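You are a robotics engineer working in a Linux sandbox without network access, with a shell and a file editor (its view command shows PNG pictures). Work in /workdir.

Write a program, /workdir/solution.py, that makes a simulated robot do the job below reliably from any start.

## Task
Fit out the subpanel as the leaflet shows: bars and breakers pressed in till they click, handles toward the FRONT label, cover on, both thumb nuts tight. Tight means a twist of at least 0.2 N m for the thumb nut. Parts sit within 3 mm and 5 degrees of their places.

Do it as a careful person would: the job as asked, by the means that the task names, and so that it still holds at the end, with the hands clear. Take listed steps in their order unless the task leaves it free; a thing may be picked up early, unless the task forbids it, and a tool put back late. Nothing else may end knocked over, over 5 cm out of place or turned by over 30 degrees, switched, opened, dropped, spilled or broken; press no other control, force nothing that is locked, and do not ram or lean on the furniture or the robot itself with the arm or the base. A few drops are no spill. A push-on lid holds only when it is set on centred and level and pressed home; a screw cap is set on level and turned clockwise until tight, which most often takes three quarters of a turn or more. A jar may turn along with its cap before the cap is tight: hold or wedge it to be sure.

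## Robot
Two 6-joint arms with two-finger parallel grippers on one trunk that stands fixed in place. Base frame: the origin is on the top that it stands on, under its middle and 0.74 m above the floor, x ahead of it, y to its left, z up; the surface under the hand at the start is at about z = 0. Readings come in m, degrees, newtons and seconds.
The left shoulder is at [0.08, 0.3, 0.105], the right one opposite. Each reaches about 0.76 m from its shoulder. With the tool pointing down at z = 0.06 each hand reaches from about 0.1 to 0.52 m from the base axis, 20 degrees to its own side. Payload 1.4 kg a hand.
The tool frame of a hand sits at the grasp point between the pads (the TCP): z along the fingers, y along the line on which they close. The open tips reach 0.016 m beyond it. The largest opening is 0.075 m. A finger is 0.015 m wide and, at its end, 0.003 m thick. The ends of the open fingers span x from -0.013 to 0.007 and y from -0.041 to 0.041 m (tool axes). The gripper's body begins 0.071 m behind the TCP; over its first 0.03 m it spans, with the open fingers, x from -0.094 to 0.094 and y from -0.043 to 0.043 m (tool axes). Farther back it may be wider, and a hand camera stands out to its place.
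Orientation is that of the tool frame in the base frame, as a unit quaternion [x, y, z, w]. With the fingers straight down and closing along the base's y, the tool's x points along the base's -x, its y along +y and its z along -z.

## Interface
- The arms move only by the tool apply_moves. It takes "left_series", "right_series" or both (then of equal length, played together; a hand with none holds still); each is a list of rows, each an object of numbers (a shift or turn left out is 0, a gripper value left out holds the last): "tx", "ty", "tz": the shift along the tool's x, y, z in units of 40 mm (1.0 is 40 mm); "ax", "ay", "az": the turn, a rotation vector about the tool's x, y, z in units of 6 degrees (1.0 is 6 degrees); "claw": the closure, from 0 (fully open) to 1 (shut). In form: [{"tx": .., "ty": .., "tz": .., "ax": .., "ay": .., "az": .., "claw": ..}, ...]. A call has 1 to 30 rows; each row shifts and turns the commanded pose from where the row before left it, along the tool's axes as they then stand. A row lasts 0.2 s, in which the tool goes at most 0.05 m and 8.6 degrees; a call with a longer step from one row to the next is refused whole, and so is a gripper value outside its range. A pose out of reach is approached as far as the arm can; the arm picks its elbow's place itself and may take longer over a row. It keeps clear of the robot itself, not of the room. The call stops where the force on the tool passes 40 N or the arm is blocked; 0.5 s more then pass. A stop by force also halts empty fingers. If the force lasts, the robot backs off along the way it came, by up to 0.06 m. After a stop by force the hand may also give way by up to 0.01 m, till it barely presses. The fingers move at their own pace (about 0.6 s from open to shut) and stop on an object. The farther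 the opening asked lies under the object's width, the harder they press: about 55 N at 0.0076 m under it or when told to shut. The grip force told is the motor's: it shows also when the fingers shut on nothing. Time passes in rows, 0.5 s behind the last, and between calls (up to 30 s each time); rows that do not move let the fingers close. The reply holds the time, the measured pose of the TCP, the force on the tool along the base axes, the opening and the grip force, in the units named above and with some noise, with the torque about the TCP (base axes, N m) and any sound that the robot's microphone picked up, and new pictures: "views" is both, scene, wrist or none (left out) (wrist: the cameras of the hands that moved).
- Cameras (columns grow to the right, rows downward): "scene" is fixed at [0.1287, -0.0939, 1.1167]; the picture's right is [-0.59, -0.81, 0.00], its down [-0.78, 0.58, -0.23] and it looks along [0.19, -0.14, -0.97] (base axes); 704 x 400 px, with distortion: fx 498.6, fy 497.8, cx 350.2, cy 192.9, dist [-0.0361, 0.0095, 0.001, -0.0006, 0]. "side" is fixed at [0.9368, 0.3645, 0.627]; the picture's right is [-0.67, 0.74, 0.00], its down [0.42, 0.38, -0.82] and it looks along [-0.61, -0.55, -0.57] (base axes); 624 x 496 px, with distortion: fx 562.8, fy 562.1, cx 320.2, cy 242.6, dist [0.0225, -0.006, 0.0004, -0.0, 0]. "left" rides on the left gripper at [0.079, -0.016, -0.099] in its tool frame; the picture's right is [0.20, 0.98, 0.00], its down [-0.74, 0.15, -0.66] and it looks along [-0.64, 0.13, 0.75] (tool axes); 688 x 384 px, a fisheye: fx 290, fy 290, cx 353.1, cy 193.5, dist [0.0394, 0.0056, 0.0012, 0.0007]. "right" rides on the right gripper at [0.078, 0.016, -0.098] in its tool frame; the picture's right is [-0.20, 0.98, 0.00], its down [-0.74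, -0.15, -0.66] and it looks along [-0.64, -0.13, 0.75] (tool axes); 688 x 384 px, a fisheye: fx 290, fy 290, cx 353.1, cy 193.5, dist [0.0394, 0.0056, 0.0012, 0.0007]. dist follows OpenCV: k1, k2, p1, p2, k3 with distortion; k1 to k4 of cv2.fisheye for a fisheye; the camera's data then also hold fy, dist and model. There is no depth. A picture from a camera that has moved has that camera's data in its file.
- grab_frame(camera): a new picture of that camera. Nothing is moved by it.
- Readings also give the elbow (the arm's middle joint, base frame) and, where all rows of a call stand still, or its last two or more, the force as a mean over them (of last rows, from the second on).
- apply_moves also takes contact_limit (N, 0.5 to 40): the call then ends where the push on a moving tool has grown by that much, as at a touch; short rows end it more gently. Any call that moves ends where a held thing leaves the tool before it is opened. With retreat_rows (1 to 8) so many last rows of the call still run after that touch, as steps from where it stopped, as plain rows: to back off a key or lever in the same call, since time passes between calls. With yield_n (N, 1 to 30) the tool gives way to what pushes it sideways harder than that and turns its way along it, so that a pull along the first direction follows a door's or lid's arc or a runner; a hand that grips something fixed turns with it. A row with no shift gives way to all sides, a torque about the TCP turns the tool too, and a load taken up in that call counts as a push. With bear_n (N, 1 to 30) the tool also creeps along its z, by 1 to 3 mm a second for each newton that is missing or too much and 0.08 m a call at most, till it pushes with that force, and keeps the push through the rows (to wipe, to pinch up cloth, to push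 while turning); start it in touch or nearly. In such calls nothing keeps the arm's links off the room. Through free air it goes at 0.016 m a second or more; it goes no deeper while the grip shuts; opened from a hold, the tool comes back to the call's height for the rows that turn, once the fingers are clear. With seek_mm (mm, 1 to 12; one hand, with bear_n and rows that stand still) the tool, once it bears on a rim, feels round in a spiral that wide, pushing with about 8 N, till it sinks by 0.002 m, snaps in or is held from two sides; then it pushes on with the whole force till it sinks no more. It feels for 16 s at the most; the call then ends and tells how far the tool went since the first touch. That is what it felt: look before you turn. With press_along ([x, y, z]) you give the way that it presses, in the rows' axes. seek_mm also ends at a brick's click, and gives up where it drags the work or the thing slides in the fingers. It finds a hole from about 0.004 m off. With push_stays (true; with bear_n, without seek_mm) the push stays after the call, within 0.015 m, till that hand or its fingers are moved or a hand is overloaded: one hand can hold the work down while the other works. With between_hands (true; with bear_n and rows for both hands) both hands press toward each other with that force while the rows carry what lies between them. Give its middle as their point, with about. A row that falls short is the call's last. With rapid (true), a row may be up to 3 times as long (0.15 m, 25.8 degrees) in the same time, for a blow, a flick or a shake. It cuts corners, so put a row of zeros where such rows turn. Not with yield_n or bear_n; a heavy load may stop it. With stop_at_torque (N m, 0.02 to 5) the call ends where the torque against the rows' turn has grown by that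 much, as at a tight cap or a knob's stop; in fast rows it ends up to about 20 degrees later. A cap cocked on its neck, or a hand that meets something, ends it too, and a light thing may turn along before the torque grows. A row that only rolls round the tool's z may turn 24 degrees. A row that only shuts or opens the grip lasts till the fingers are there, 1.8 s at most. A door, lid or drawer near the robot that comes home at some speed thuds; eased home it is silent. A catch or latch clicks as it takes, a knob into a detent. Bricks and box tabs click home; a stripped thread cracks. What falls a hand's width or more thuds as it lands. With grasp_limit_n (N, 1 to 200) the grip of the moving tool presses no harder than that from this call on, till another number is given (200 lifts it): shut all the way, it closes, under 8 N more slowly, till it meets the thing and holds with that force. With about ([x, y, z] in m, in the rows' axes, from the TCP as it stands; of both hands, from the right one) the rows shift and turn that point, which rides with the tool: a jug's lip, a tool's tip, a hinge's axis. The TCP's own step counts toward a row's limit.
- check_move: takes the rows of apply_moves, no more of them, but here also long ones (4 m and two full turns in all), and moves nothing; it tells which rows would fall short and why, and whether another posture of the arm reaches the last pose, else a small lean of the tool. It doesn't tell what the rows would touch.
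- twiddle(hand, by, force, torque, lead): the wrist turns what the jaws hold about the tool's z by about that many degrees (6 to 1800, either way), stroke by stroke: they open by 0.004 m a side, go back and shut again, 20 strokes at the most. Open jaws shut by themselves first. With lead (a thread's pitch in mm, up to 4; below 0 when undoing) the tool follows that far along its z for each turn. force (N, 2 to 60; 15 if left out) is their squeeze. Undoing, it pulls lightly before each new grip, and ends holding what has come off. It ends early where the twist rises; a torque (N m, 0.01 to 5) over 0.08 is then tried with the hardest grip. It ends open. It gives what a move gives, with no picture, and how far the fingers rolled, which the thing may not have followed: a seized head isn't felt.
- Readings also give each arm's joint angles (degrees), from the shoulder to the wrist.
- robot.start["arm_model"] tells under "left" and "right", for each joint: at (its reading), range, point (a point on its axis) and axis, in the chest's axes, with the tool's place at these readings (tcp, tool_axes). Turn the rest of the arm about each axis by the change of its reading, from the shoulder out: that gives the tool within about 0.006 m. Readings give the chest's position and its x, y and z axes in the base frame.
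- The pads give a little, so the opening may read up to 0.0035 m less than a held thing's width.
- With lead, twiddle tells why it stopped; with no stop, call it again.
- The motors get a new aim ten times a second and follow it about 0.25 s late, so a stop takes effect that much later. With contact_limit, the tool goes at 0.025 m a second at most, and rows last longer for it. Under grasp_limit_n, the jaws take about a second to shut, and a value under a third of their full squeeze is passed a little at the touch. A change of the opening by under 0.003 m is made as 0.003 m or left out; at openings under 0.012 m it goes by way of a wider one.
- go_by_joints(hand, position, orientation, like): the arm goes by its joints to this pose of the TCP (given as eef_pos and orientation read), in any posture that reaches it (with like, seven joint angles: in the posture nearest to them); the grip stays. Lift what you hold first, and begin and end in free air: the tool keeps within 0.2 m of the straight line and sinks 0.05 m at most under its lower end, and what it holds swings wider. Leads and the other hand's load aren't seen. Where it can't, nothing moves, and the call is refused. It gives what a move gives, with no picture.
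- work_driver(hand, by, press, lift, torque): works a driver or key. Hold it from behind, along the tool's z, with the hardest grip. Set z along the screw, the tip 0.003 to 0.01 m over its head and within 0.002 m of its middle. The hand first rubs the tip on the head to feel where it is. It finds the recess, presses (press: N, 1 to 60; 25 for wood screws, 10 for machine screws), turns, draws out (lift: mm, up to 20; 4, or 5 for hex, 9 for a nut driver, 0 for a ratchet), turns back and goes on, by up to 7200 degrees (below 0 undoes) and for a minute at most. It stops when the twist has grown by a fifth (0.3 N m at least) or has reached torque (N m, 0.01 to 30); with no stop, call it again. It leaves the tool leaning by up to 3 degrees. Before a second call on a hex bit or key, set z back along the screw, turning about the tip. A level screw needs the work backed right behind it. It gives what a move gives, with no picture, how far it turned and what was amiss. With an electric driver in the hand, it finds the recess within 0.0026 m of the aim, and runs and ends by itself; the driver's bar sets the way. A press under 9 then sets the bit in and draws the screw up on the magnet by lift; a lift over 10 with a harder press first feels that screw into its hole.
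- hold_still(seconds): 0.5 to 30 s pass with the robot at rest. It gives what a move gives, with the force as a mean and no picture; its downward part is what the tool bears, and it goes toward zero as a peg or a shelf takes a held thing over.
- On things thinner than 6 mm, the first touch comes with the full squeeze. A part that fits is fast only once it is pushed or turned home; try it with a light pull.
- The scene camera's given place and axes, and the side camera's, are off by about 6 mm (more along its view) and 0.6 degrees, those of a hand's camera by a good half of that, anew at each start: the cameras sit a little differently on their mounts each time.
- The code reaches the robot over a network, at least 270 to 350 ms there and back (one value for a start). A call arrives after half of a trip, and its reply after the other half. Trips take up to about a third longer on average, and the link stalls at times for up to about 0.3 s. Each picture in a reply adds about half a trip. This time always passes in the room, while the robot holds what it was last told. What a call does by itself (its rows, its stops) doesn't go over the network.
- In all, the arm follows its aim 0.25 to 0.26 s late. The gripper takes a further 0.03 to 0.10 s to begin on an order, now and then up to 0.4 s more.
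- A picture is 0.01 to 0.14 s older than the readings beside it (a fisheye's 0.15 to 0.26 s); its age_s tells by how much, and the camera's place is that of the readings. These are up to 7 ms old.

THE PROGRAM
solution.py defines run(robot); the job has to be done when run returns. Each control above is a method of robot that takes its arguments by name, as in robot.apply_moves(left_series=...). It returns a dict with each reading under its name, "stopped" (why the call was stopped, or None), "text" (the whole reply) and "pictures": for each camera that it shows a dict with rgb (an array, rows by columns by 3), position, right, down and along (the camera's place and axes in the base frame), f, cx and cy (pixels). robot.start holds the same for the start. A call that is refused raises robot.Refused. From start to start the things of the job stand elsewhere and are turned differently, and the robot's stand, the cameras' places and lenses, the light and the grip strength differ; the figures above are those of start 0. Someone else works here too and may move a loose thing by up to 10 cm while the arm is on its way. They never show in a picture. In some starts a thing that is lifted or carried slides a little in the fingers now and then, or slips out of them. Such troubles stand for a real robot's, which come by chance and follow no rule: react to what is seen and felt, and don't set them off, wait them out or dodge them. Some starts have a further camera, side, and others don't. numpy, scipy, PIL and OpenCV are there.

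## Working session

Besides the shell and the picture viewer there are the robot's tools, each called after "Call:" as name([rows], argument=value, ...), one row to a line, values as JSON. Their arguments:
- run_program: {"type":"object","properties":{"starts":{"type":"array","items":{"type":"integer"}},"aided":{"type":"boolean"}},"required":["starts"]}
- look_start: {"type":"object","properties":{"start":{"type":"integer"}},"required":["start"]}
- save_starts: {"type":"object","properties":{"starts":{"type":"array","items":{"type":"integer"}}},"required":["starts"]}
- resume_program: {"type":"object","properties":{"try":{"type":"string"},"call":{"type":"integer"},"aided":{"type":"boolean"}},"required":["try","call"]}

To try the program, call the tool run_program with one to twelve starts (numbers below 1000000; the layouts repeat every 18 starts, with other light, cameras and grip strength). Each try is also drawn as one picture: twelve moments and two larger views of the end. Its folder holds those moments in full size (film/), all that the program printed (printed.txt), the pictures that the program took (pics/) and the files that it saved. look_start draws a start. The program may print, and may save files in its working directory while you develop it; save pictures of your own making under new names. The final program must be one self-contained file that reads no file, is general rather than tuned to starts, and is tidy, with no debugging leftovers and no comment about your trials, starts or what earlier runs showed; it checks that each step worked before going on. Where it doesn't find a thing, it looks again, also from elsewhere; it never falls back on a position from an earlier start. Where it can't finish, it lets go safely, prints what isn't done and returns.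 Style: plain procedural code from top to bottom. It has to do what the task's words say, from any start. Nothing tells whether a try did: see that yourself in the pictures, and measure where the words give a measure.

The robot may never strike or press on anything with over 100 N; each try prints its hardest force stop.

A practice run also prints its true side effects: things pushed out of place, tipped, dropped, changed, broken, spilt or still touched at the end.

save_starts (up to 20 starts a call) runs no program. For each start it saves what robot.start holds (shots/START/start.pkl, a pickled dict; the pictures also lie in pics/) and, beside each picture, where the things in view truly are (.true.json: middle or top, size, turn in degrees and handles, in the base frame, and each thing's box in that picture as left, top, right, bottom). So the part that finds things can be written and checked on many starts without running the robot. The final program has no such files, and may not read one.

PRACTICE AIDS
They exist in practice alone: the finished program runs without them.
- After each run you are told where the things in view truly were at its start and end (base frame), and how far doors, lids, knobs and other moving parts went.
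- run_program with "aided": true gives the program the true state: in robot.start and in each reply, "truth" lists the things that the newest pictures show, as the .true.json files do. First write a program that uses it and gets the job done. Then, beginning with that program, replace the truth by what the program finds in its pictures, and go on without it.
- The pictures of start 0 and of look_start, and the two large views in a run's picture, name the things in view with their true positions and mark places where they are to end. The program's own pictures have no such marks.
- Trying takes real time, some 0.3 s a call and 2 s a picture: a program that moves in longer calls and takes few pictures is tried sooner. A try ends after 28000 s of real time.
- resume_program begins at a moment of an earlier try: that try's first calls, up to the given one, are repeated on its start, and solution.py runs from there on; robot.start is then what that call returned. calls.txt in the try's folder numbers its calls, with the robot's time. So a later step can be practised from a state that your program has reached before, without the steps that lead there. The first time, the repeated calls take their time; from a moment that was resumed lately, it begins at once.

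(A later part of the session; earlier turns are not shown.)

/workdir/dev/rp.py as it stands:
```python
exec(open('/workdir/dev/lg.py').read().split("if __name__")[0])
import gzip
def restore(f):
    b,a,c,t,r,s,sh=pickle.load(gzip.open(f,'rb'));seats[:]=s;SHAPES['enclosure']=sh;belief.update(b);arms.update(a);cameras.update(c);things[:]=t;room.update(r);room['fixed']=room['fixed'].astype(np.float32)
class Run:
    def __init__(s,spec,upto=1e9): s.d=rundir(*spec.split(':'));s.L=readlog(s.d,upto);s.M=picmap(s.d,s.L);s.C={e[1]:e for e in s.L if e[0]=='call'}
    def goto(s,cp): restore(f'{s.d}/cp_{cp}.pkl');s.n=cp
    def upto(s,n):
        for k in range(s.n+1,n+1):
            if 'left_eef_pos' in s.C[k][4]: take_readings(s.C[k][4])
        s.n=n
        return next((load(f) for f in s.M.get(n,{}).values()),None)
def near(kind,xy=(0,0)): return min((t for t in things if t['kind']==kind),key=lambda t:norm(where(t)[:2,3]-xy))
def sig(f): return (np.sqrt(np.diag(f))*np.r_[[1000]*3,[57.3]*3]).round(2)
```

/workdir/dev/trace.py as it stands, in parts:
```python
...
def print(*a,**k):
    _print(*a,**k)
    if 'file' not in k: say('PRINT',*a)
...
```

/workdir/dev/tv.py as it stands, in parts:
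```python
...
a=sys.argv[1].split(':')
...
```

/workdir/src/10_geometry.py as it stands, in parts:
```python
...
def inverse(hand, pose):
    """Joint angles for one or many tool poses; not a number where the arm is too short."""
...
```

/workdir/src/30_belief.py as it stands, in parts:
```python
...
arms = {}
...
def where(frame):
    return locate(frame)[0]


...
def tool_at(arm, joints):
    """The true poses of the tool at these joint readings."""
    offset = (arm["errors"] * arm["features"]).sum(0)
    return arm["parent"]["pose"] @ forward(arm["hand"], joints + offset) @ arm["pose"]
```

```bash
cd /workdir && cat > /tmp/p.py <<'E'
exec(open('/workdir/dev/rp.py').read())
R=Run('28:37',50);R.goto(46);a=arms['left'];print(a['joints'],inverse('left',a['aim']),a['sag'],a['aim'][:3,3],where(a)[:3,3],tool_at(a,a['joints'])[:3,3],tool_at(a,inverse('left',a['aim']))[:3,3])
for c in range(43,50):
    e=R.C[c];print(c,{k:len(v) if 'series' in k else v for k,v in e[3].items()},e[4]['left_joint angles'],e[4]['right_joint angles'],e[4]['t'])
print(R.C[45][4]['text'][-600:])
E
python /tmp/p.py; python dev/tv.py 28:37 40-46; sed -n 120,183p src/30_belief.py
```

```text
[-9.798 45.626 37.691 54.066 -0.441  0.1  ] [-9.546 48.548 38.258 57.5   -1.23  -0.433] [ 0.01   3.372  0.166  3.635 -0.086  0.015] [0.615 0.203 0.133] [0.619 0.203 0.174] [0.619 0.203 0.174] [0.607 0.205 0.135]
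43 {'right_series': 1, 'views': 'wrist'} [-130.4, 9.7, 0.0, 78.6, 64.5, 90.1, -0.6] [-43.7, 11.6, 0.0, 84.1, 70.3, 91.0, -1.7] 187.2
44 {'right_series': 18} [-130.4, 9.7, 0.0, 78.6, 64.5, 90.1, -0.6] [-129.8, 9.2, 0.0, 78.2, 64.6, 90.0, -0.1] 192.6
45 {'left_series': 30} [-18.1, 36.6, 0.0, 32.2, 63.4, 88.9, 0.3] [-129.8, 9.2, 0.0, 78.2, 64.6, 90.0, -0.1] 199.6
46 {'left_series': 13} [9.8, 45.6, 0.0, 37.7, 54.1, 89.6, -0.1] [-129.8, 9.2, 0.0, 78.2, 64.6, 90.0, -0.1] 203.1
47 {'left_series': 3} [10.1, 46.3, 0.0, 38.5, 56.2, 89.9, 0.1] [-129.8, 9.2, 0.0, 78.2, 64.6, 90.0, -0.1] 204.8
48 {'left_series': 2, 'grasp_limit_n': 200} [10.0, 46.3, 0.0, 38.5, 56.3, 89.9, 0.1] [-129.8, 9.2, 0.0, 78.3, 64.6, 90.0, -0.1] 206.1
49 {'left_series': 4} [10.1, 48.8, 0.0, 35.7, 61.7, 90.0, -0.1] [-129.9, 9.1, 0.0, 78.3, 64.6, 90.0, -0.1] 208.0
dth: 0.0749
left_finger_force: 0.0
left_joint angles: [-18.1, 36.6, 0.0, 32.2, 63.4, 88.9, 0.3]
left_elbow: [0.229, 0.3549, 0.3169]
right_eef_pos: [-0.1823, -0.5902, 0.2038]
right_orientation: [0.878, 0.412, -0.219, 0.102]
right_force: [0.2, -0.7, 0.1]
right_wrist_torque: [0.0, 0.0, -0.01]
right_width: 0.0749
right_finger_force: 0.1
right_joint angles: [-129.8, 9.2, 0.0, 78.2, 64.6, 90.0, -0.1]
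right_elbow: [0.02, -0.3481, 0.3661]
left joints allow a turn about the tool's z of: [120.0, -120.0]
chest position: [-0.0002, 0.0, 0.105]
chest axes: [[1.0, 0.0, 0.0], [0.0, 1.0, 0.0], [0.0, 0.0, 1.0]]
[41] inspect [ 317. -541.] 0
[43] inspect [690. 190.] 0
[46] PRINT Setback: the arm did not get to where it was sent
[46] == draw back

def picture_pose(picture):
    pose = shift(*picture["position"])
    u, _, v = np.linalg.svd(np.array([picture["right"], picture["down"], picture["along"]]).T)
    pose[:3, :3] = u @ v
    return pose


def set_up(start):
    """Begin the filter with both arms and all cameras as they are read at the start."""
    belief.update(covariance=np.zeros((0, 0)), frames=[])
    things.clear()
    cameras.clear()
    for hand in SIDE:
        foot = shift(*shoulder(hand)[:2])
        about_foot = adjoint(foot)
        base = new_frame(None, foot @ spin(Y, -0.8) @ inv(foot),
                         about_foot @ spread(8, 4, 2, 0.3, 0.7, 0.2) @ about_foot.T)
        arm = arms[hand] = new_frame(base, np.eye(4), TOOL_WANDER, hand=hand, joints=read_joints(start, hand),
                                     errors=JOINT_ERROR_MEAN.copy(), lash=np.zeros(6), sag=np.zeros(6),
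                                     aim=read_tool(start, hand), adrift=True, holds=None, grasp=None, latched=False,
                                     width=None)
        arm["errors_at"] = grow_filter(np.diag(JOINT_ERROR_SIGMA.ravel() ** 2))
    for name, picture in start["pictures"].items():
        if name in arms:
            mount = inv(read_tool(start, name)) @ picture_pose(picture)
            cameras[name] = new_frame(arms[name], mount, spread(2.5, 2.5, 5, 0.35, 0.35, 0.35))
        else:
            cameras[name] = new_frame(None, picture_pose(picture), spread(5, 5, 10, 0.5, 0.5, 0.5))
    take_readings(start)


def take_readings(reply):
    """Follow the arms to their new readings; what was known of a tool's wander fades as it moves."""
    for hand, arm in arms.items():
        joints = read_joints(reply, hand)
        distance, angle = apart(forward(hand, arm["joints"]), forward(hand, joints))
        kept = np.exp(-distance / 0.15 - angle / 45)
        belief["covariance"][arm["at"]] *= kept
        belief["covariance"][:, arm["at"]] *= kept
        loosen(arm, (1 - kept ** 2) * TOOL_WANDER)
        arm["pose"] = from_twist(kept * to_twist(arm["pose"]))
        arm["lash"] = np.clip(arm["lash"] + (joints - arm["joints"]) / 0.1, -1, 1)
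        arm.update(joints=joints, features=joint_features(arm, joints), told=reply[hand + "_joint angles"])
        width = reply[hand + "_width"]
        if arm["width"] is None or abs(width - arm["width"]) > 2e-4:
            arm.update(width=width, shape=gripper_shape(width))


def joints_for(arm, pose):
    """The joint readings at which the tool truly has this pose (or these poses, near each other)."""
    joints = inverse(arm["hand"], inv(arm["parent"]["pose"]) @ pose @ inv(arm["pose"]))
    flat = joints.reshape(-1, 6)
    reached = flat[np.isfinite(flat).all(1)]
    features = joint_features(arm, reached[len(reached) // 2]) if len(reached) else arm["features"]
    return joints - (arm["errors"] * features).sum(0)


def tool_at(arm, joints):
    """The true poses of the tool at these joint readings."""
    offset = (arm["errors"] * arm["features"]).sum(0)
    return arm["parent"]["pose"] @ forward(arm["hand"], joints + offset) @ arm["pose"]
```

```bash
cd /workdir && python dev/tv.py 24:24 828-975 'bear|off|press|width|down' | cut -c1-70 | tr '\n' ';'; python dev/lg.py 24:24 857,861,865,874,878,932,934,936,959 "z=0.9,cols=3,plain=True"
```

```text
[828] look sil 0.63/2.7/389 enc 0.52/1.3/2545;[828] == red st0 [225 24] right g1/0 cost 0 real 1942 cpu 174 t 1607;[830] look red 0.67/1.6/833;[832] look red 0.64/1.0/904;[836] look red 0.79/0.7/918;[836] goal 4 in hand [-0.4 0.1 -1.4 0.3 -0.1 -0.2];[837] >> heard: thud;[837] >> stopped in row 11 (right hand): the held thing left the tool;;[837] LOST red [ 235. -130. 87.];[837] PRINT Setback: a part has slipped out of the fingers;[837] == draw back;[840] == survey ['red'];[840] realign [-0.1 -0.1 -0.2 0.2 0.3 0. ];[841] -> [-0.1 0.3 -0.6 0.4 -0.1 -0.1] False;[846] surveyed missing ['red'] real 1971;[846] == blue st0 [188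 89] right g1/0 cost 0.3 real 1971 cpu 177 t 164;[849] look blu 0.85/1.8/833;[851] look blu 0.79/1.7/919;[856] look blu 0.85/0.5/901;[856] goal 5 in hand [0.3 -0.2 0.8 -0.1 0.1 0.1];[858] look blu 0.67/1.4/813 enc 0.61/1.0/2474;[860] look blu 0.74/1.0/758 enc 0.63/0.9/2593;[863] look blu 0.73/0.7/759 enc 0.62/1.4/2603;[866] look blu 0.73/0.5/757 enc 0.62/1.2/2592;[867] PRINT Setback: something is in the way of the blue part;[867] == draw back;[870] look blu 0.75/0.6/711;[870] goal 7 in hand [0.8 0 0.1 0 -0.1 -0.1];[872] look blu 0.69/0.5/762 enc 0.58/1.4/2598;[874] look blu 0.71/0.5/726 enc 0.60/1.0/2675;[877] look blu 0.71/0.6/724 enc 0.59/0.6/2677;[880] look blu 0.68/0.4/753 enc 0.56/1.1/2712;[882] look blu 0.74/0.8/727 enc 0.59/2.0/2701;[885] look blu 0.73/1.3/745 enc 0.58/0.9/2791;[888] look blu 0.69/0.5/741 enc 0.58/1.2/2786;[891] look blu 0.70/0.2/735 enc 0.59/1.0/2784;[895] PRINT Setback: the blue breaker does not go onto its blade;[895] == draw back;[898] look blu 0.71/0.4/724;[898] goal 8 in hand [1.1 0 2.1 -0.2 -0.9 0.1];[900] look blu 0.68/0.6/761 enc 0.57/2.0/2345;[902] look blu 0.79/0.9/720 enc 0.58/1.0/2217;[905] look blu 0.78/0.6/721 enc 0.61/1.0/2128;[908] look blu 0.79/0.3/722 enc 0.58/1.7/2196;[911] look blu 0.79/0.3/723 enc 0.57/1.2/2162;[913] look blu 0.75/0.3/723 enc 0.60/0.7/2289;[920] >> heard: snap;[923] look blu 0.79/0.9/564 enc 0.54/0.9/2483;[923] == yellow st0 [330 37] right g1/0 cost 0.1 real 2127 cpu 188 t 1;[925] look yel 0.74/1.7/813;[927] look yel 0.76/1.6/922;[932] look yel 0.82/1.0/898;[932] goal 6 in hand [0.2 -0.1 3.5 -0.4 0.2 -0.3];[934] look yel 0.69/1.4/755 enc 0.67/1.1/3057;[936] look yel 0.67/0.6/769 enc 0.69/1.1/3241;[937] PRINT Setback: something is in the way of the yellow part;[937] == draw back;[940] look yel 0.69/0.5/742;[940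] goal 10 in hand [0.7 0 2.9 -0.5 0.2 -0.3];[941] >> heard: thud;[941] >> stopped in row 8 (right hand): the held thing left the tool; ;[941] LOST yellow [ 234. -280. 87.];[941] PRINT Setback: a part has slipped out of the fingers;[941] == draw back;[944] == survey ['yellow' 'red'];[944] realign [ 0.1 -0.1 -0.1 0.1 0. 0.2];[945] -> [ 0.1 0.4 -0.5 0.3 0. 0. ] False;[950] surveyed missing ['yellow' 'red'] real 2173;[950] == blue st0 [ 402 -522] right g0/0 cost 0.5 real 2173 cpu 193 t ;[952] look blu 0.85/1.5/849;[954] look blu 0.86/1.8/948;[958] look blu 0.89/1.0/944;[958] goal 12 in hand [-3.5 -0.4 -0.2 -0.4 -0.6 0.0];[960] look blu 0.68/1.0/884 enc 0.50/0.8/904;[962] look blu 0.70/0.6/770 enc 0.46/1.7/900;[963] CAP;[963] END real 2203 cpu 195 t 1873;
```

View /workdir/v/m1.png

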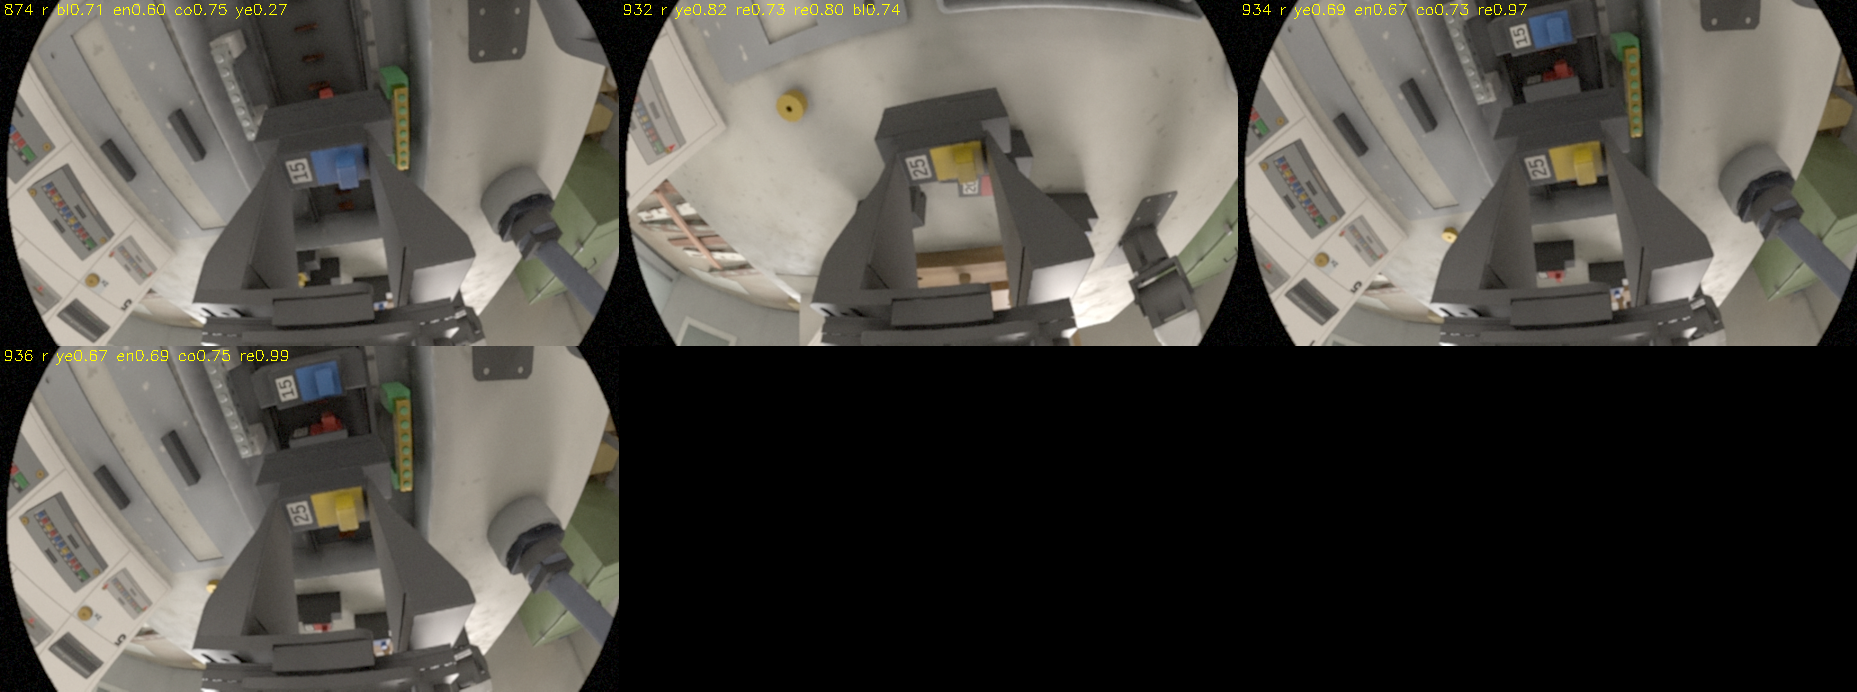

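```bash
cd /workdir && cat src/40_vision.py; sed -n 1,125p src/20_shapes.py | grep -v "^$" | cut -c1-170
```

```text
# ---------------------------------------------------------------- seeing

MODEL_ERROR = spread(0.2, 0.2, 0.2, 0.1, 0.1, 0.1)
FISHEYE_RADIUS = 335
GOOD_FIT, SURE_FIT = 0.42, 0.52


def project(picture, points):
    """Pixels of points given in the camera's frame."""
    x, y, z = np.moveaxis(np.asarray(points), -1, 0)
    k = picture["dist"]
    if picture["model"] == "fisheye":
        radius = np.hypot(x, y) + 1e-12
        angle = np.arctan2(radius, z)
        t = angle * angle
        scale = angle * (1 + t * (k[0] + t * (k[1] + t * (k[2] + t * k[3])))) / radius
        u, v = x * scale, y * scale
    else:
        a, b = np.clip(x / np.maximum(z, 1e-3), -2, 2), np.clip(y / np.maximum(z, 1e-3), -2, 2)
        r = a * a + b * b
        scale = 1 + r * (k[0] + r * (k[1] + r * k[4]))
        u = a * scale + 2 * k[2] * a * b + k[3] * (r + 2 * a * a)
        v = b * scale + k[2] * (r + 2 * b * b) + 2 * k[3] * a * b
    return np.stack([picture["f"] * u + picture["cx"], picture["fy"] * v + picture["cy"]], -1)


def sight_lines(picture, pixels):
    """Unit rays, in the camera's frame, through pixels."""
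    centre, focal = np.array([picture["cx"], picture["cy"]]), np.array([picture["f"], picture["fy"]])
    flat = (pixels - centre) / focal
    for _ in range(4):
        if picture["model"] == "fisheye":
            angle = norm(flat, axis=-1, keepdims=True)
            rays = np.concatenate([flat * np.sinc(angle / np.pi), np.cos(angle)], -1)
        else:
            rays = np.concatenate([flat, np.ones_like(flat[..., :1])], -1)
        flat = flat + 0.93 * (pixels - project(picture, rays)) / focal
    return rays / norm(rays, axis=-1, keepdims=True)


def in_picture(picture, pixels, margin=4):
    height, width = picture["rgb"].shape[:2]
    u, v = np.moveaxis(pixels, -1, 0)
    inside = (u > margin) & (u < width - 1 - margin) & (v > margin) & (v < height - 1 - margin)
    if picture["model"] == "fisheye":
        inside &= np.hypot(u - picture["cx"], v - picture["cy"]) < FISHEYE_RADIUS - margin
    return inside


def scenery(camera, without=()):
    """The grippers and the known things, each with its pose in the camera; and the table's pose there."""
    from_base = inv(where(camera))
    frames = [f for f in [*arms.values(), *things] if not f.get("lost") and not any(f is w for w in without)]
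    return {"table": from_base, "bodies": [(frame, from_base @ where(frame)) for frame in frames]}


def cast(scene, rays):
    """For each ray: the distance to what it meets, which body and solid that is, its colour and its normal."""
    up = scene["table"][:3, Z]
    depth = (up @ scene["table"][:3, 3]) / np.minimum(rays @ up, -1e-3) + 2e-4
    body, part = np.full(len(rays), -1), np.full(len(rays), -1)
    colour, normal = np.tile(np.array(TABLE, float), (len(rays), 1)), np.tile(up, (len(rays), 1))
    for number, (frame, pose) in enumerate(scene["bodies"]):
        shape, eye = frame["shape"], inv(pose)[:3, 3]
        local = rays @ pose[:3, :3]
        near = np.flatnonzero(passes_near(local, (shape["middle"] - eye)[None], shape["radius"])[:, 0])
        hits = passes_near(local[near], shape["middles"] - eye, shape["radii"])
        for k in np.flatnonzero(hits.any(0)):
            planes, i = shape["solids"][k]["planes"], near[hits[:, k]]
            rate = local[i] @ planes[:, :3].T + 1e-12
            reach = -(planes[:, :3] @ eye + planes[:, 3]) / rate
            entries = np.where(rate < 0, reach, -np.inf)
            entry = entries.max(1)
            met = (entry < np.where(rate > 0, reach, np.inf).min(1)) & (entry > 0) & (entry < depth[i])
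            i = i[met]
            depth[i], body[i], part[i], colour[i] = entry[met], number, k, shape["solids"][k]["colour"]
            normal[i] = planes[entries[met].argmax(1), :3] @ pose[:3, :3].T
    return depth, body, part, colour, normal


def passes_near(rays, centres, radii):
    """Which rays meet which spheres."""
    outside = (centres ** 2).sum(1) - radii ** 2
    return rays @ centres.T > np.where(outside > 0, np.sqrt(np.abs(outside)), -9.0)


def outline(picture, scene, frame, pose, gap=3.0):
    """Points on the frame's edges that should show in the picture, with the change of colour across each.

    Where that change is slight or one side is a mirror, its sign can't be foretold. Brass keeps only its hue,
    and silver only that it is bluer than the table where it faces up.
    """
    shape = frame["shape"]
    scene = {"table": scene["table"], "bodies": [(frame, pose)] + [b for b in scene["bodies"] if b[0] is not frame]}
    ends = project(picture, transform(pose, shape["edges"]))
    lengths = norm(ends[:, 1] - ends[:, 0], axis=1)
    counts = np.clip(np.round(lengths / gap), lengths > 0.7, 150).astype(int)
    edge = np.repeat(np.arange(len(counts)), counts)
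    along = (np.arange(len(edge)) - np.repeat(np.cumsum(counts) - counts, counts) + 0.5) / counts[edge]
    run = shape["edges"][edge, 1] - shape["edges"][edge, 0]
    points = shape["edges"][edge, 0] + run * along[:, None]
    seen = transform(pose, points)
    pixels = project(picture, seen)
    inside = in_picture(picture, pixels) & (seen[:, Z] > 0.01)
    points, run, seen, pixels, edge = (a[inside] for a in (points, run, seen, pixels, edge))
    across = (project(picture, transform(pose, points + run * 1e-3)) - pixels)[:, ::-1] * (1, -1)
    across /= norm(across, axis=1, keepdims=True) + 1e-12
    step = 1.2 if picture["model"] == "fisheye" else 0.6
    rays = sight_lines(picture, np.concatenate([pixels - step * across, pixels + step * across, pixels]))
    depth, body, part, colour, normal = (a.reshape(3, len(points), *a.shape[1:]) for a in cast(scene, rays))
    distance = norm(seen, axis=1)
    own = (body[:2] == 0) & (part[:2] == shape["owner"][edge])
    grippers = [k for k, (other, _) in enumerate(scene["bodies"]) if k and "joints" in other]
    shown = (depth[2] > distance - 0.0012) & own.any(0) & (own | (depth[:2] > distance - 0.012)).all(0)
    shown &= ~np.isin(body, grippers).any(0)
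    mirror, upward = (colour[:2] == SILVER).all(-1), normal @ scene["table"][:3, Z]
    rim = mirror.any(0) & ((body[0] != body[1]) | (part[0] != part[1]))
    bluer = np.diff(1.0 * (mirror & (upward[:2] > 0.7)), axis=0)[0] * ((body[:2] < 0) | mirror).all(0)
    bluer *= shape["radii"][shape["owner"][edge]] > 0.01
    repainted = (np.abs(colour[0] - colour[1]).max(1) > 10) | (body[0] != body[1]) | rim
    shown &= repainted | ((normal[0] * normal[1]).sum(1) < 0.7)
    if "joints" in frame:
        shown &= (body[:2] != 0).any(0) & (points[:, Z] > -0.03)
    lit = colour * (0.72 + 0.28 * upward)[..., None]
    contrast = lit[1] - lit[0]
    contrast -= 0.75 * contrast.mean(1, keepdims=True) * (colour[:2] == BRASS).all(-1).any(0)[:, None]
    strength = norm(contrast, axis=1)
    trust = np.clip(strength / 80, np.maximum(0.3 + 0.2 * rim, 0.7 * np.abs(bluer)), 1)
    edges = {"points": points, "pixels": pixels, "across": across, "trust": trust, "bluer": bluer,
             "hue": contrast / (strength[:, None] + 1e-6), "signed": strength > 60 + 70 * mirror.any(0)}
    return {key: values[shown] for key, values in edges.items()}


def pixel_slopes(picture, pose, points):
    """How each point's pixel moves with each entry of a twist in the thing's own frame."""
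    here = project(picture, transform(pose, points))
    return np.stack([(project(picture, transform(pose @ from_twist(step * 1e-5), points)) - here) / 1e-5
                     for step in np.eye(6)], -1)


def blueness(colours):
    """How blue colours are, in light or in shade."""
    return colours @ np.float32((-0.5, -0.5, 1)) / (colours.mean(-1) + 25)


def colour_slopes(picture, blur):
    """The picture's gradients at one blur: of its colours, relative to the local brightness, and of its blueness."""
    if ("slopes", blur) not in picture:
        soft = cv2.GaussianBlur(picture["rgb"].astype(np.float32), (0, 0), blur)
        light, blue = soft.mean(2, keepdims=True) + 25, 6 * blueness(soft)
        both = [np.dstack([cv2.Sobel(soft, -1, *way) / light, cv2.Sobel(blue, -1, *way)]) for way in ((1, 0), (0, 1))]
        picture["slopes", blur] = np.dstack(both).reshape(-1, 8) * (blur * 0.31)
    return picture["slopes", blur]


def edge_scores(picture, edges, pixels, blur):
    """How well the picture's gradients agree with each edge point, for many sets of pixels to lay them on."""
    height, width = picture["rgb"].shape[:2]
    by_blue, across = edges["bluer"] != 0, edges["across"]
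    hue = np.c_[np.where(edges["signed"][:, None], edges["hue"], 0.58) * ~by_blue[:, None], edges["bluer"]]
    wanted = np.concatenate([hue * across[:, :1], hue * across[:, 1:]], 1).astype(np.float32)
    u, v = np.moveaxis(np.clip(np.rint(pixels), 0, (width - 1, height - 1)).astype(np.int32), -1, 0)
    found = np.einsum("knc,nc->kn", colour_slopes(picture, blur)[v * width + u], wanted)
    return np.where(edges["signed"] | by_blue, np.clip(found, -0.1, 0.45), np.minimum(np.abs(found), 0.25))


def search(picture, edges, slopes, tries):
    """Annealed random search for the unit-normal parameters that lay the edges best on the picture's."""
    random = np.random.default_rng(0)
    chosen = random.permutation(np.flatnonzero(edges["trust"] >= min(0.55, np.quantile(edges["trust"], 0.7))))[:200]
    edges = {key: values[chosen] for key, values in edges.items()}
    across, slopes = edges["across"], slopes[chosen]
    moves = np.einsum("nc,ncp->np", across, slopes)
    guesses = np.r_[np.zeros((1, 6)), random.normal(size=(tries, 6))]
    finest = np.clip(np.sqrt((moves ** 2).sum(1).mean()) / 2, 1.3, 3.0)
    for stage, blur in enumerate(np.minimum([3, 3, 2, 2, 1.3, 1.3], np.ceil(finest) if finest > 1.3 else 1.3)):
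        pixels = edges["pixels"] + (guesses @ slopes.reshape(-1, 6).T).reshape(len(guesses), -1, 2)
        score = edge_scores(picture, edges, pixels, blur).mean(1) - 0.002 * (guesses ** 2).sum(1)
        best = guesses[np.argsort(-score)[:30 - 5 * stage]]
        scatter = np.linalg.cholesky(inv(3 * np.eye(6) + moves.T @ moves / len(moves) * 3.7 / blur ** 2))
        copies = np.repeat(best, 400 // len(best), 0)
        guesses = np.r_[best, copies + random.normal(size=copies.shape) @ scatter.T]
    return best[0]


def match_edges(picture, edges, reach):
    """For each edge point: how far across it the picture's edge lies, and how clear that edge is (0 to 1)."""
    if "soft" not in picture:
        picture["soft"] = cv2.GaussianBlur(picture["rgb"].astype(np.float32), (0, 0), 0.6)
    steps = np.arange(-reach - 0.5, reach + 0.51, 0.5)
    across = edges["across"][:, None]
    line = edges["pixels"][:, None] + across * steps[:, None]
    profile = sum(cv2.remap(picture["soft"], (line + aside * across[..., ::-1] * (1, -1)).astype(np.float32), None,
                            cv2.INTER_LINEAR, borderMode=cv2.BORDER_REPLICATE) for aside in (-1, 0, 1)) / 3
    change = profile[:, 2:] - profile[:, :-2]
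    response = np.where(edges["signed"][:, None], np.einsum("nsc,nc->ns", change, edges["hue"]), norm(change, axis=2))
    response /= profile[:, 1:-1].mean(2) + 25
    before, middle, after = response[:, :-2], response[:, 1:-1], response[:, 2:]
    peaks = (middle >= after) & (middle > before)
    best = np.where(peaks, middle * np.exp(-(steps[2:-2] / reach) ** 2), -1).argmax(1)[:, None]
    a, b, c, peak = (np.take_along_axis(v, best, 1)[:, 0] for v in (before, middle, after, peaks))
    offset = steps[2:-2][best[:, 0]] + 0.5 * np.clip(0.5 * (a - c) / np.minimum(a - 2 * b + c, -1e-6), -0.5, 0.5)
    return offset, np.clip((b - 0.03) / 0.12, 0, 1) * peak


def fit_pose(picture, scene, frame, guess, prior):
    """The pose in the camera at which the frame's edges agree best with the picture and with the prior.

    Its "support" is the share of the edges that the picture confirms. None if too little of it is in view.
    """
    gap = np.clip(frame["shape"]["radius"] * picture["f"] / norm(transform(guess, frame["shape"]["middle"])) / 35, 1.5, 5)
    pose, edges = guess, outline(picture, scene, frame, guess, gap)
    if len(edges["points"]) < 20:
        return None
    scatter = np.linalg.cholesky(prior) * 1.3
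    slopes = pixel_slopes(picture, pose, edges["points"]) @ scatter
    doubt = np.sqrt((slopes ** 2).sum((1, 2)).mean())
    if doubt > 1.5:
        pose = pose @ from_twist(scatter @ search(picture, edges, slopes, int(np.clip(15 * doubt ** 2, 300, 3000))))
    firmness = inv(prior)
    for reach in (3.0, 2.0, 1.5):
        if doubt > 1.5 and reach > 1.5:
            edges = outline(picture, scene, frame, pose, gap)
            if len(edges["points"]) < 20:
                return None
        edges["pixels"] = project(picture, transform(pose, edges["points"]))
        offset, clarity = match_edges(picture, edges, reach)
        trust = edges["trust"]
        moves = np.einsum("nc,ncp->np", edges["across"], pixel_slopes(picture, pose, edges["points"]))
        strayed, step = to_twist(inv(guess) @ pose), np.zeros(6)
        for _ in range(4):
            miss = offset - moves @ step
            weight = trust * clarity / (1 + (3 * miss / reach) ** 2)
            information = moves.T * weight * min(1, 40 / max(weight.sum(), 1)) / 0.4 ** 2
            step = np.linalg.solve(information @ moves + firmness, information @ offset - firmness @ strayed)
        pose = pose @ from_twist(step)
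    agreed = np.minimum(2 * clarity, 1) * (np.abs(offset - moves @ step) < 0.8)
    if edges["bluer"].any():
        tinted = np.clip(edge_scores(picture, edges, edges["pixels"][None], 1.3)[0] / 0.15, 0, 1)
        agreed = np.where(edges["bluer"], (agreed + tinted) / 2, agreed)
    strayed = to_twist(inv(guess) @ pose)
    return {"pose": pose, "prior": prior, "posterior": inv(information @ moves + firmness),
            "support": agreed @ trust ** 2 / (trust ** 2).sum(), "count": (trust ** 2).sum() * gap,
            "surprise": np.sqrt(strayed @ firmness @ strayed), "edges": edges, "agreed": agreed}


def measure(picture, camera, frame, slack=0.0):
    """Fit a frame where the filter expects it, give or take some slack."""
    guess, slope = relative(frame, camera)
    prior = slope @ belief["covariance"] @ slope.T + MODEL_ERROR + slack
    return fit_pose(picture, scenery(camera), frame, guess, prior)


def sight(picture, camera, frame, slack=None):
    """Measure a frame and, if the fit is good, learn from it. Returns the fit, or None if it isn't in view.

    With slack, a frame that fits clearly better a little off its place is taken to have slid there.
    """
    fit = measure(picture, camera, frame)
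    if fit and slack is not None and (fit["support"] < 0.85 or fit["surprise"] > 4):
        slid = measure(picture, camera, frame, slack)
        if slid and slid["support"] > max(fit["support"] + 0.06 * (fit["surprise"] < 4), SURE_FIT):
            loosen(frame, slack)
            fit = slid
    if fit:
        fit["good"] = fit["support"] > GOOD_FIT and fit["surprise"] < 6
        if fit["good"]:
            learn(frame, camera, fit)
    return fit


# ---------------------------------------------------------------- shapes
# A part's frame: x to the right along the panel, y to the rear, z up from its underside.
TABLE, STEEL, SILVER, BLACK = (150, 146, 135), (122, 125, 132), (138, 140, 146), (42, 42, 44)
WHITE, BRASS, COPPER, FINGER = (188, 183, 173), (125, 92, 25), (110, 45, 20), (62, 62, 63)
PAINT = {"red": (170, 35, 28), "blue": (30, 75, 150), "yellow": (185, 150, 20), "green": (45, 125, 55)}
SLOT_PITCH = 25.4
BREAKER_ROW = ("green", "red", "red", "blue", "yellow", "blue", "blue", "red", "yellow", "red", "blue")
def solid(corners, colour):
    """A convex solid from its corners."""
    points = np.array(corners, float) / 1000
    hull = ConvexHull(points)
    planes, face = np.unique(np.round(hull.equations, 5) + 0.0, axis=0, return_inverse=True)
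    edges = {tuple(sorted(np.delete(triangle, k))) for i, triangle in enumerate(hull.simplices)
             for k in range(3) if face[i] != face[hull.neighbors[i, k]]}
    middle = (points.max(0) + points.min(0)) / 2
    return {"points": points, "planes": planes, "edges": points[np.array(sorted(edges))], "middle": middle,
            "radius": norm(points - middle, axis=1).max(), "colour": np.array(colour, float)}
def box(xs, ys, zs, colour):
    return solid(list(itertools.product(xs, ys, zs)), colour)
def circle(radius, corners):
    angles = np.arange(corners) * 2 * np.pi / corners
    return radius * np.c_[np.cos(angles), np.sin(angles)]
def post(x, y, radius, zs, colour, corners=12):
    return solid([(x + a, y + b, z) for a, b in circle(radius, corners) for z in zs], colour)
def assemble(solids):
    """A shape made of convex solids, with the arrays that drawing it needs."""
    points = np.concatenate([s["points"] for s in solids])
    middle = (points.max(0) + points.min(0)) / 2
    return {"solids": solids, "points": points, "middle": middle, "radius": norm(points - middle, axis=1).max(),
            "edges": np.concatenate([s["edges"] for s in solids]),
            "owner": np.concatenate([[k] * len(s["edges"]) for k, s in enumerate(solids)]),
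            "middles": np.array([s["middle"] for s in solids]), "radii": np.array([s["radius"] for s in solids])}
def enclosure_shape():
    solids = [box((-167, 167), (-84, 84), (0, 4.4), (68, 68, 70)),
              box((-157, 157), (-37.5, 37.5), (4.4, 10), BLACK),
              box((-152, 152), (-53.7, -45), (4.4, 4.6), (100, 97, 92))]
    for k in range(12):
        x = (k - 5.5) * SLOT_PITCH
        solids.append(box((x - 1.1, x + 1.1), (-9, 9), (10, 20.3), COPPER))
    rail = ((37.5, 4.4), (37.5, 17.1), (39.5, 21.8), (44, 21.8), (44, 4.4))
    for s, colour in ((-1, (50, 150, 70)), (1, WHITE)):
        solids += [box((-168, 168), (s * 82.1, s * 84.9), (0, 52), STEEL),
                   box((s * 165.2, s * 168), (-84.9, 84.9), (0, 52), STEEL),
                   solid([(x, s * y, z) for x in (-157.8, 157.8) for y, z in rail], BLACK),
                   post(s * 150, s * 64, 7.4, (4.4, 52), STEEL),
                   post(s * 150, s * 64, 3.1, (52, 66), SILVER)]
        for end in (-1, 1):
            x, y = s * 30 + end * 36.3, s * 62
            length = (x - 8.4, x + 8.4)
            solids += [box(length, (y - 8.7, y + 8.7), (4.4, 30.2), colour),
                       box((x + end * 4, x + end * 8.4), (y - 8.7, y + 8.7), (30.2, 35), colour),
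                       box(length, (y - 8.7, y - 5.3), (30.2, 35), colour),
                       box(length, (y + 5.3, y + 8.7), (30.2, 35), colour)]
    return assemble(solids)
def breaker_shape(colour):
    slots = (-SLOT_PITCH / 2, SLOT_PITCH / 2) if colour == "green" else (0.0,)
    extra = slots[-1]
    half = 11.8 + extra
    walls = [[(-half, 13), (-half, 2), (2 - half, 0)]]
    for x in slots:
        walls += [[(x + s * 1.5, 13), (x + s * 1.5, 2.5), (x + s * 3, 0)] for s in (-1, 1)]
    walls.append([(half, 13), (half, 2), (half - 2, 0)])
    feet = [solid([(x, y, z) for x, z in a + b for y in (-37, 37)], BLACK) for a, b in zip(walls[::2], walls[1::2])]
    return assemble(feet + [box((-half, half), (-37, 37), (13, 40), BLACK),
                            box((-half, half), (-21.9, 21.9), (40, 56.1), BLACK),
                            box((-10.5 - extra, 10.5 + extra), (-19.2, 5.5), (56.1, 56.4), PAINT[colour]),
                            box((-7 - extra, 7 + extra), (-14.6, -6.2), (56.1, 65.8), PAINT[colour]),
                            box((-7.5, 7.5), (7.8, 18.7), (56.1, 56.4), WHITE)])
def bar_shape(metal, screws):
    solids = [box((-40, 40), (-4.9, 4.9), (0, 14.5), metal)]
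    for x in np.arange(-3, 4) * 11.1:
        solids += [post(x, 0, 3.2, (14.5, 16.5), screws, 8),
                   solid([(x + a, y, 6.3 + b) for a, b in circle(2.05, 8) for y in (-5, 5)], (25, 25, 25))]
    return assemble(solids)
def cover_shape():
    solids = []
    for s in (-1, 1):
        solids += [box((-170, 170), (s * 23.1, s * 87), (0, 3), STEEL),
                   box((s * 154, s * 170), (-23.1, 23.1), (0, 3), STEEL),
                   box((-29.2, 29.2), (s * 52.6, s * 63.6), (3, 17.8), BLACK)]
    return assemble(solids)
def nut_shape():
    return assemble([post(0, 0, 12.55, (4.5, 16), BRASS, 18), post(0, 0, 7, (0, 4.5), BRASS),
                     post(0, 0, 2.7, (16, 16.1), (20, 15, 5))])
# Sections of a finger in the tool frame: z, the span in x, and the span in y from its pad outward.
FINGER_SECTIONS = ((15.6, (-5.4, 6.5), (0.0, 2.7)), (-9.0, (-26.2, 6.2), (0.5, 7.1)),
                   (-43.5, (-58.7, 6.8), (3.2, 20.6)), (-60.0, (-94.0, 7.5), (3.2, 24.0)))
def gripper_shape(width):
    solids = [box((-94, 12), (-66, 66), (-95, -57), FINGER)]
    for s in (-1, 1):
        sections = [[(x, s * (500 * width + y), z) for x in xs for y in ys] for z, xs, ys in FINGER_SECTIONS]
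        solids += [solid(a + b, FINGER) for a, b in zip(sections, sections[1:])]
    return assemble(solids)
SHAPES = {"enclosure": enclosure_shape(), "cover": cover_shape(), "nut": nut_shape(),
          "brass": bar_shape(BRASS, PAINT["green"]), "silver": bar_shape(SILVER, SILVER),
          **{colour: breaker_shape(colour) for colour in PAINT}}
```

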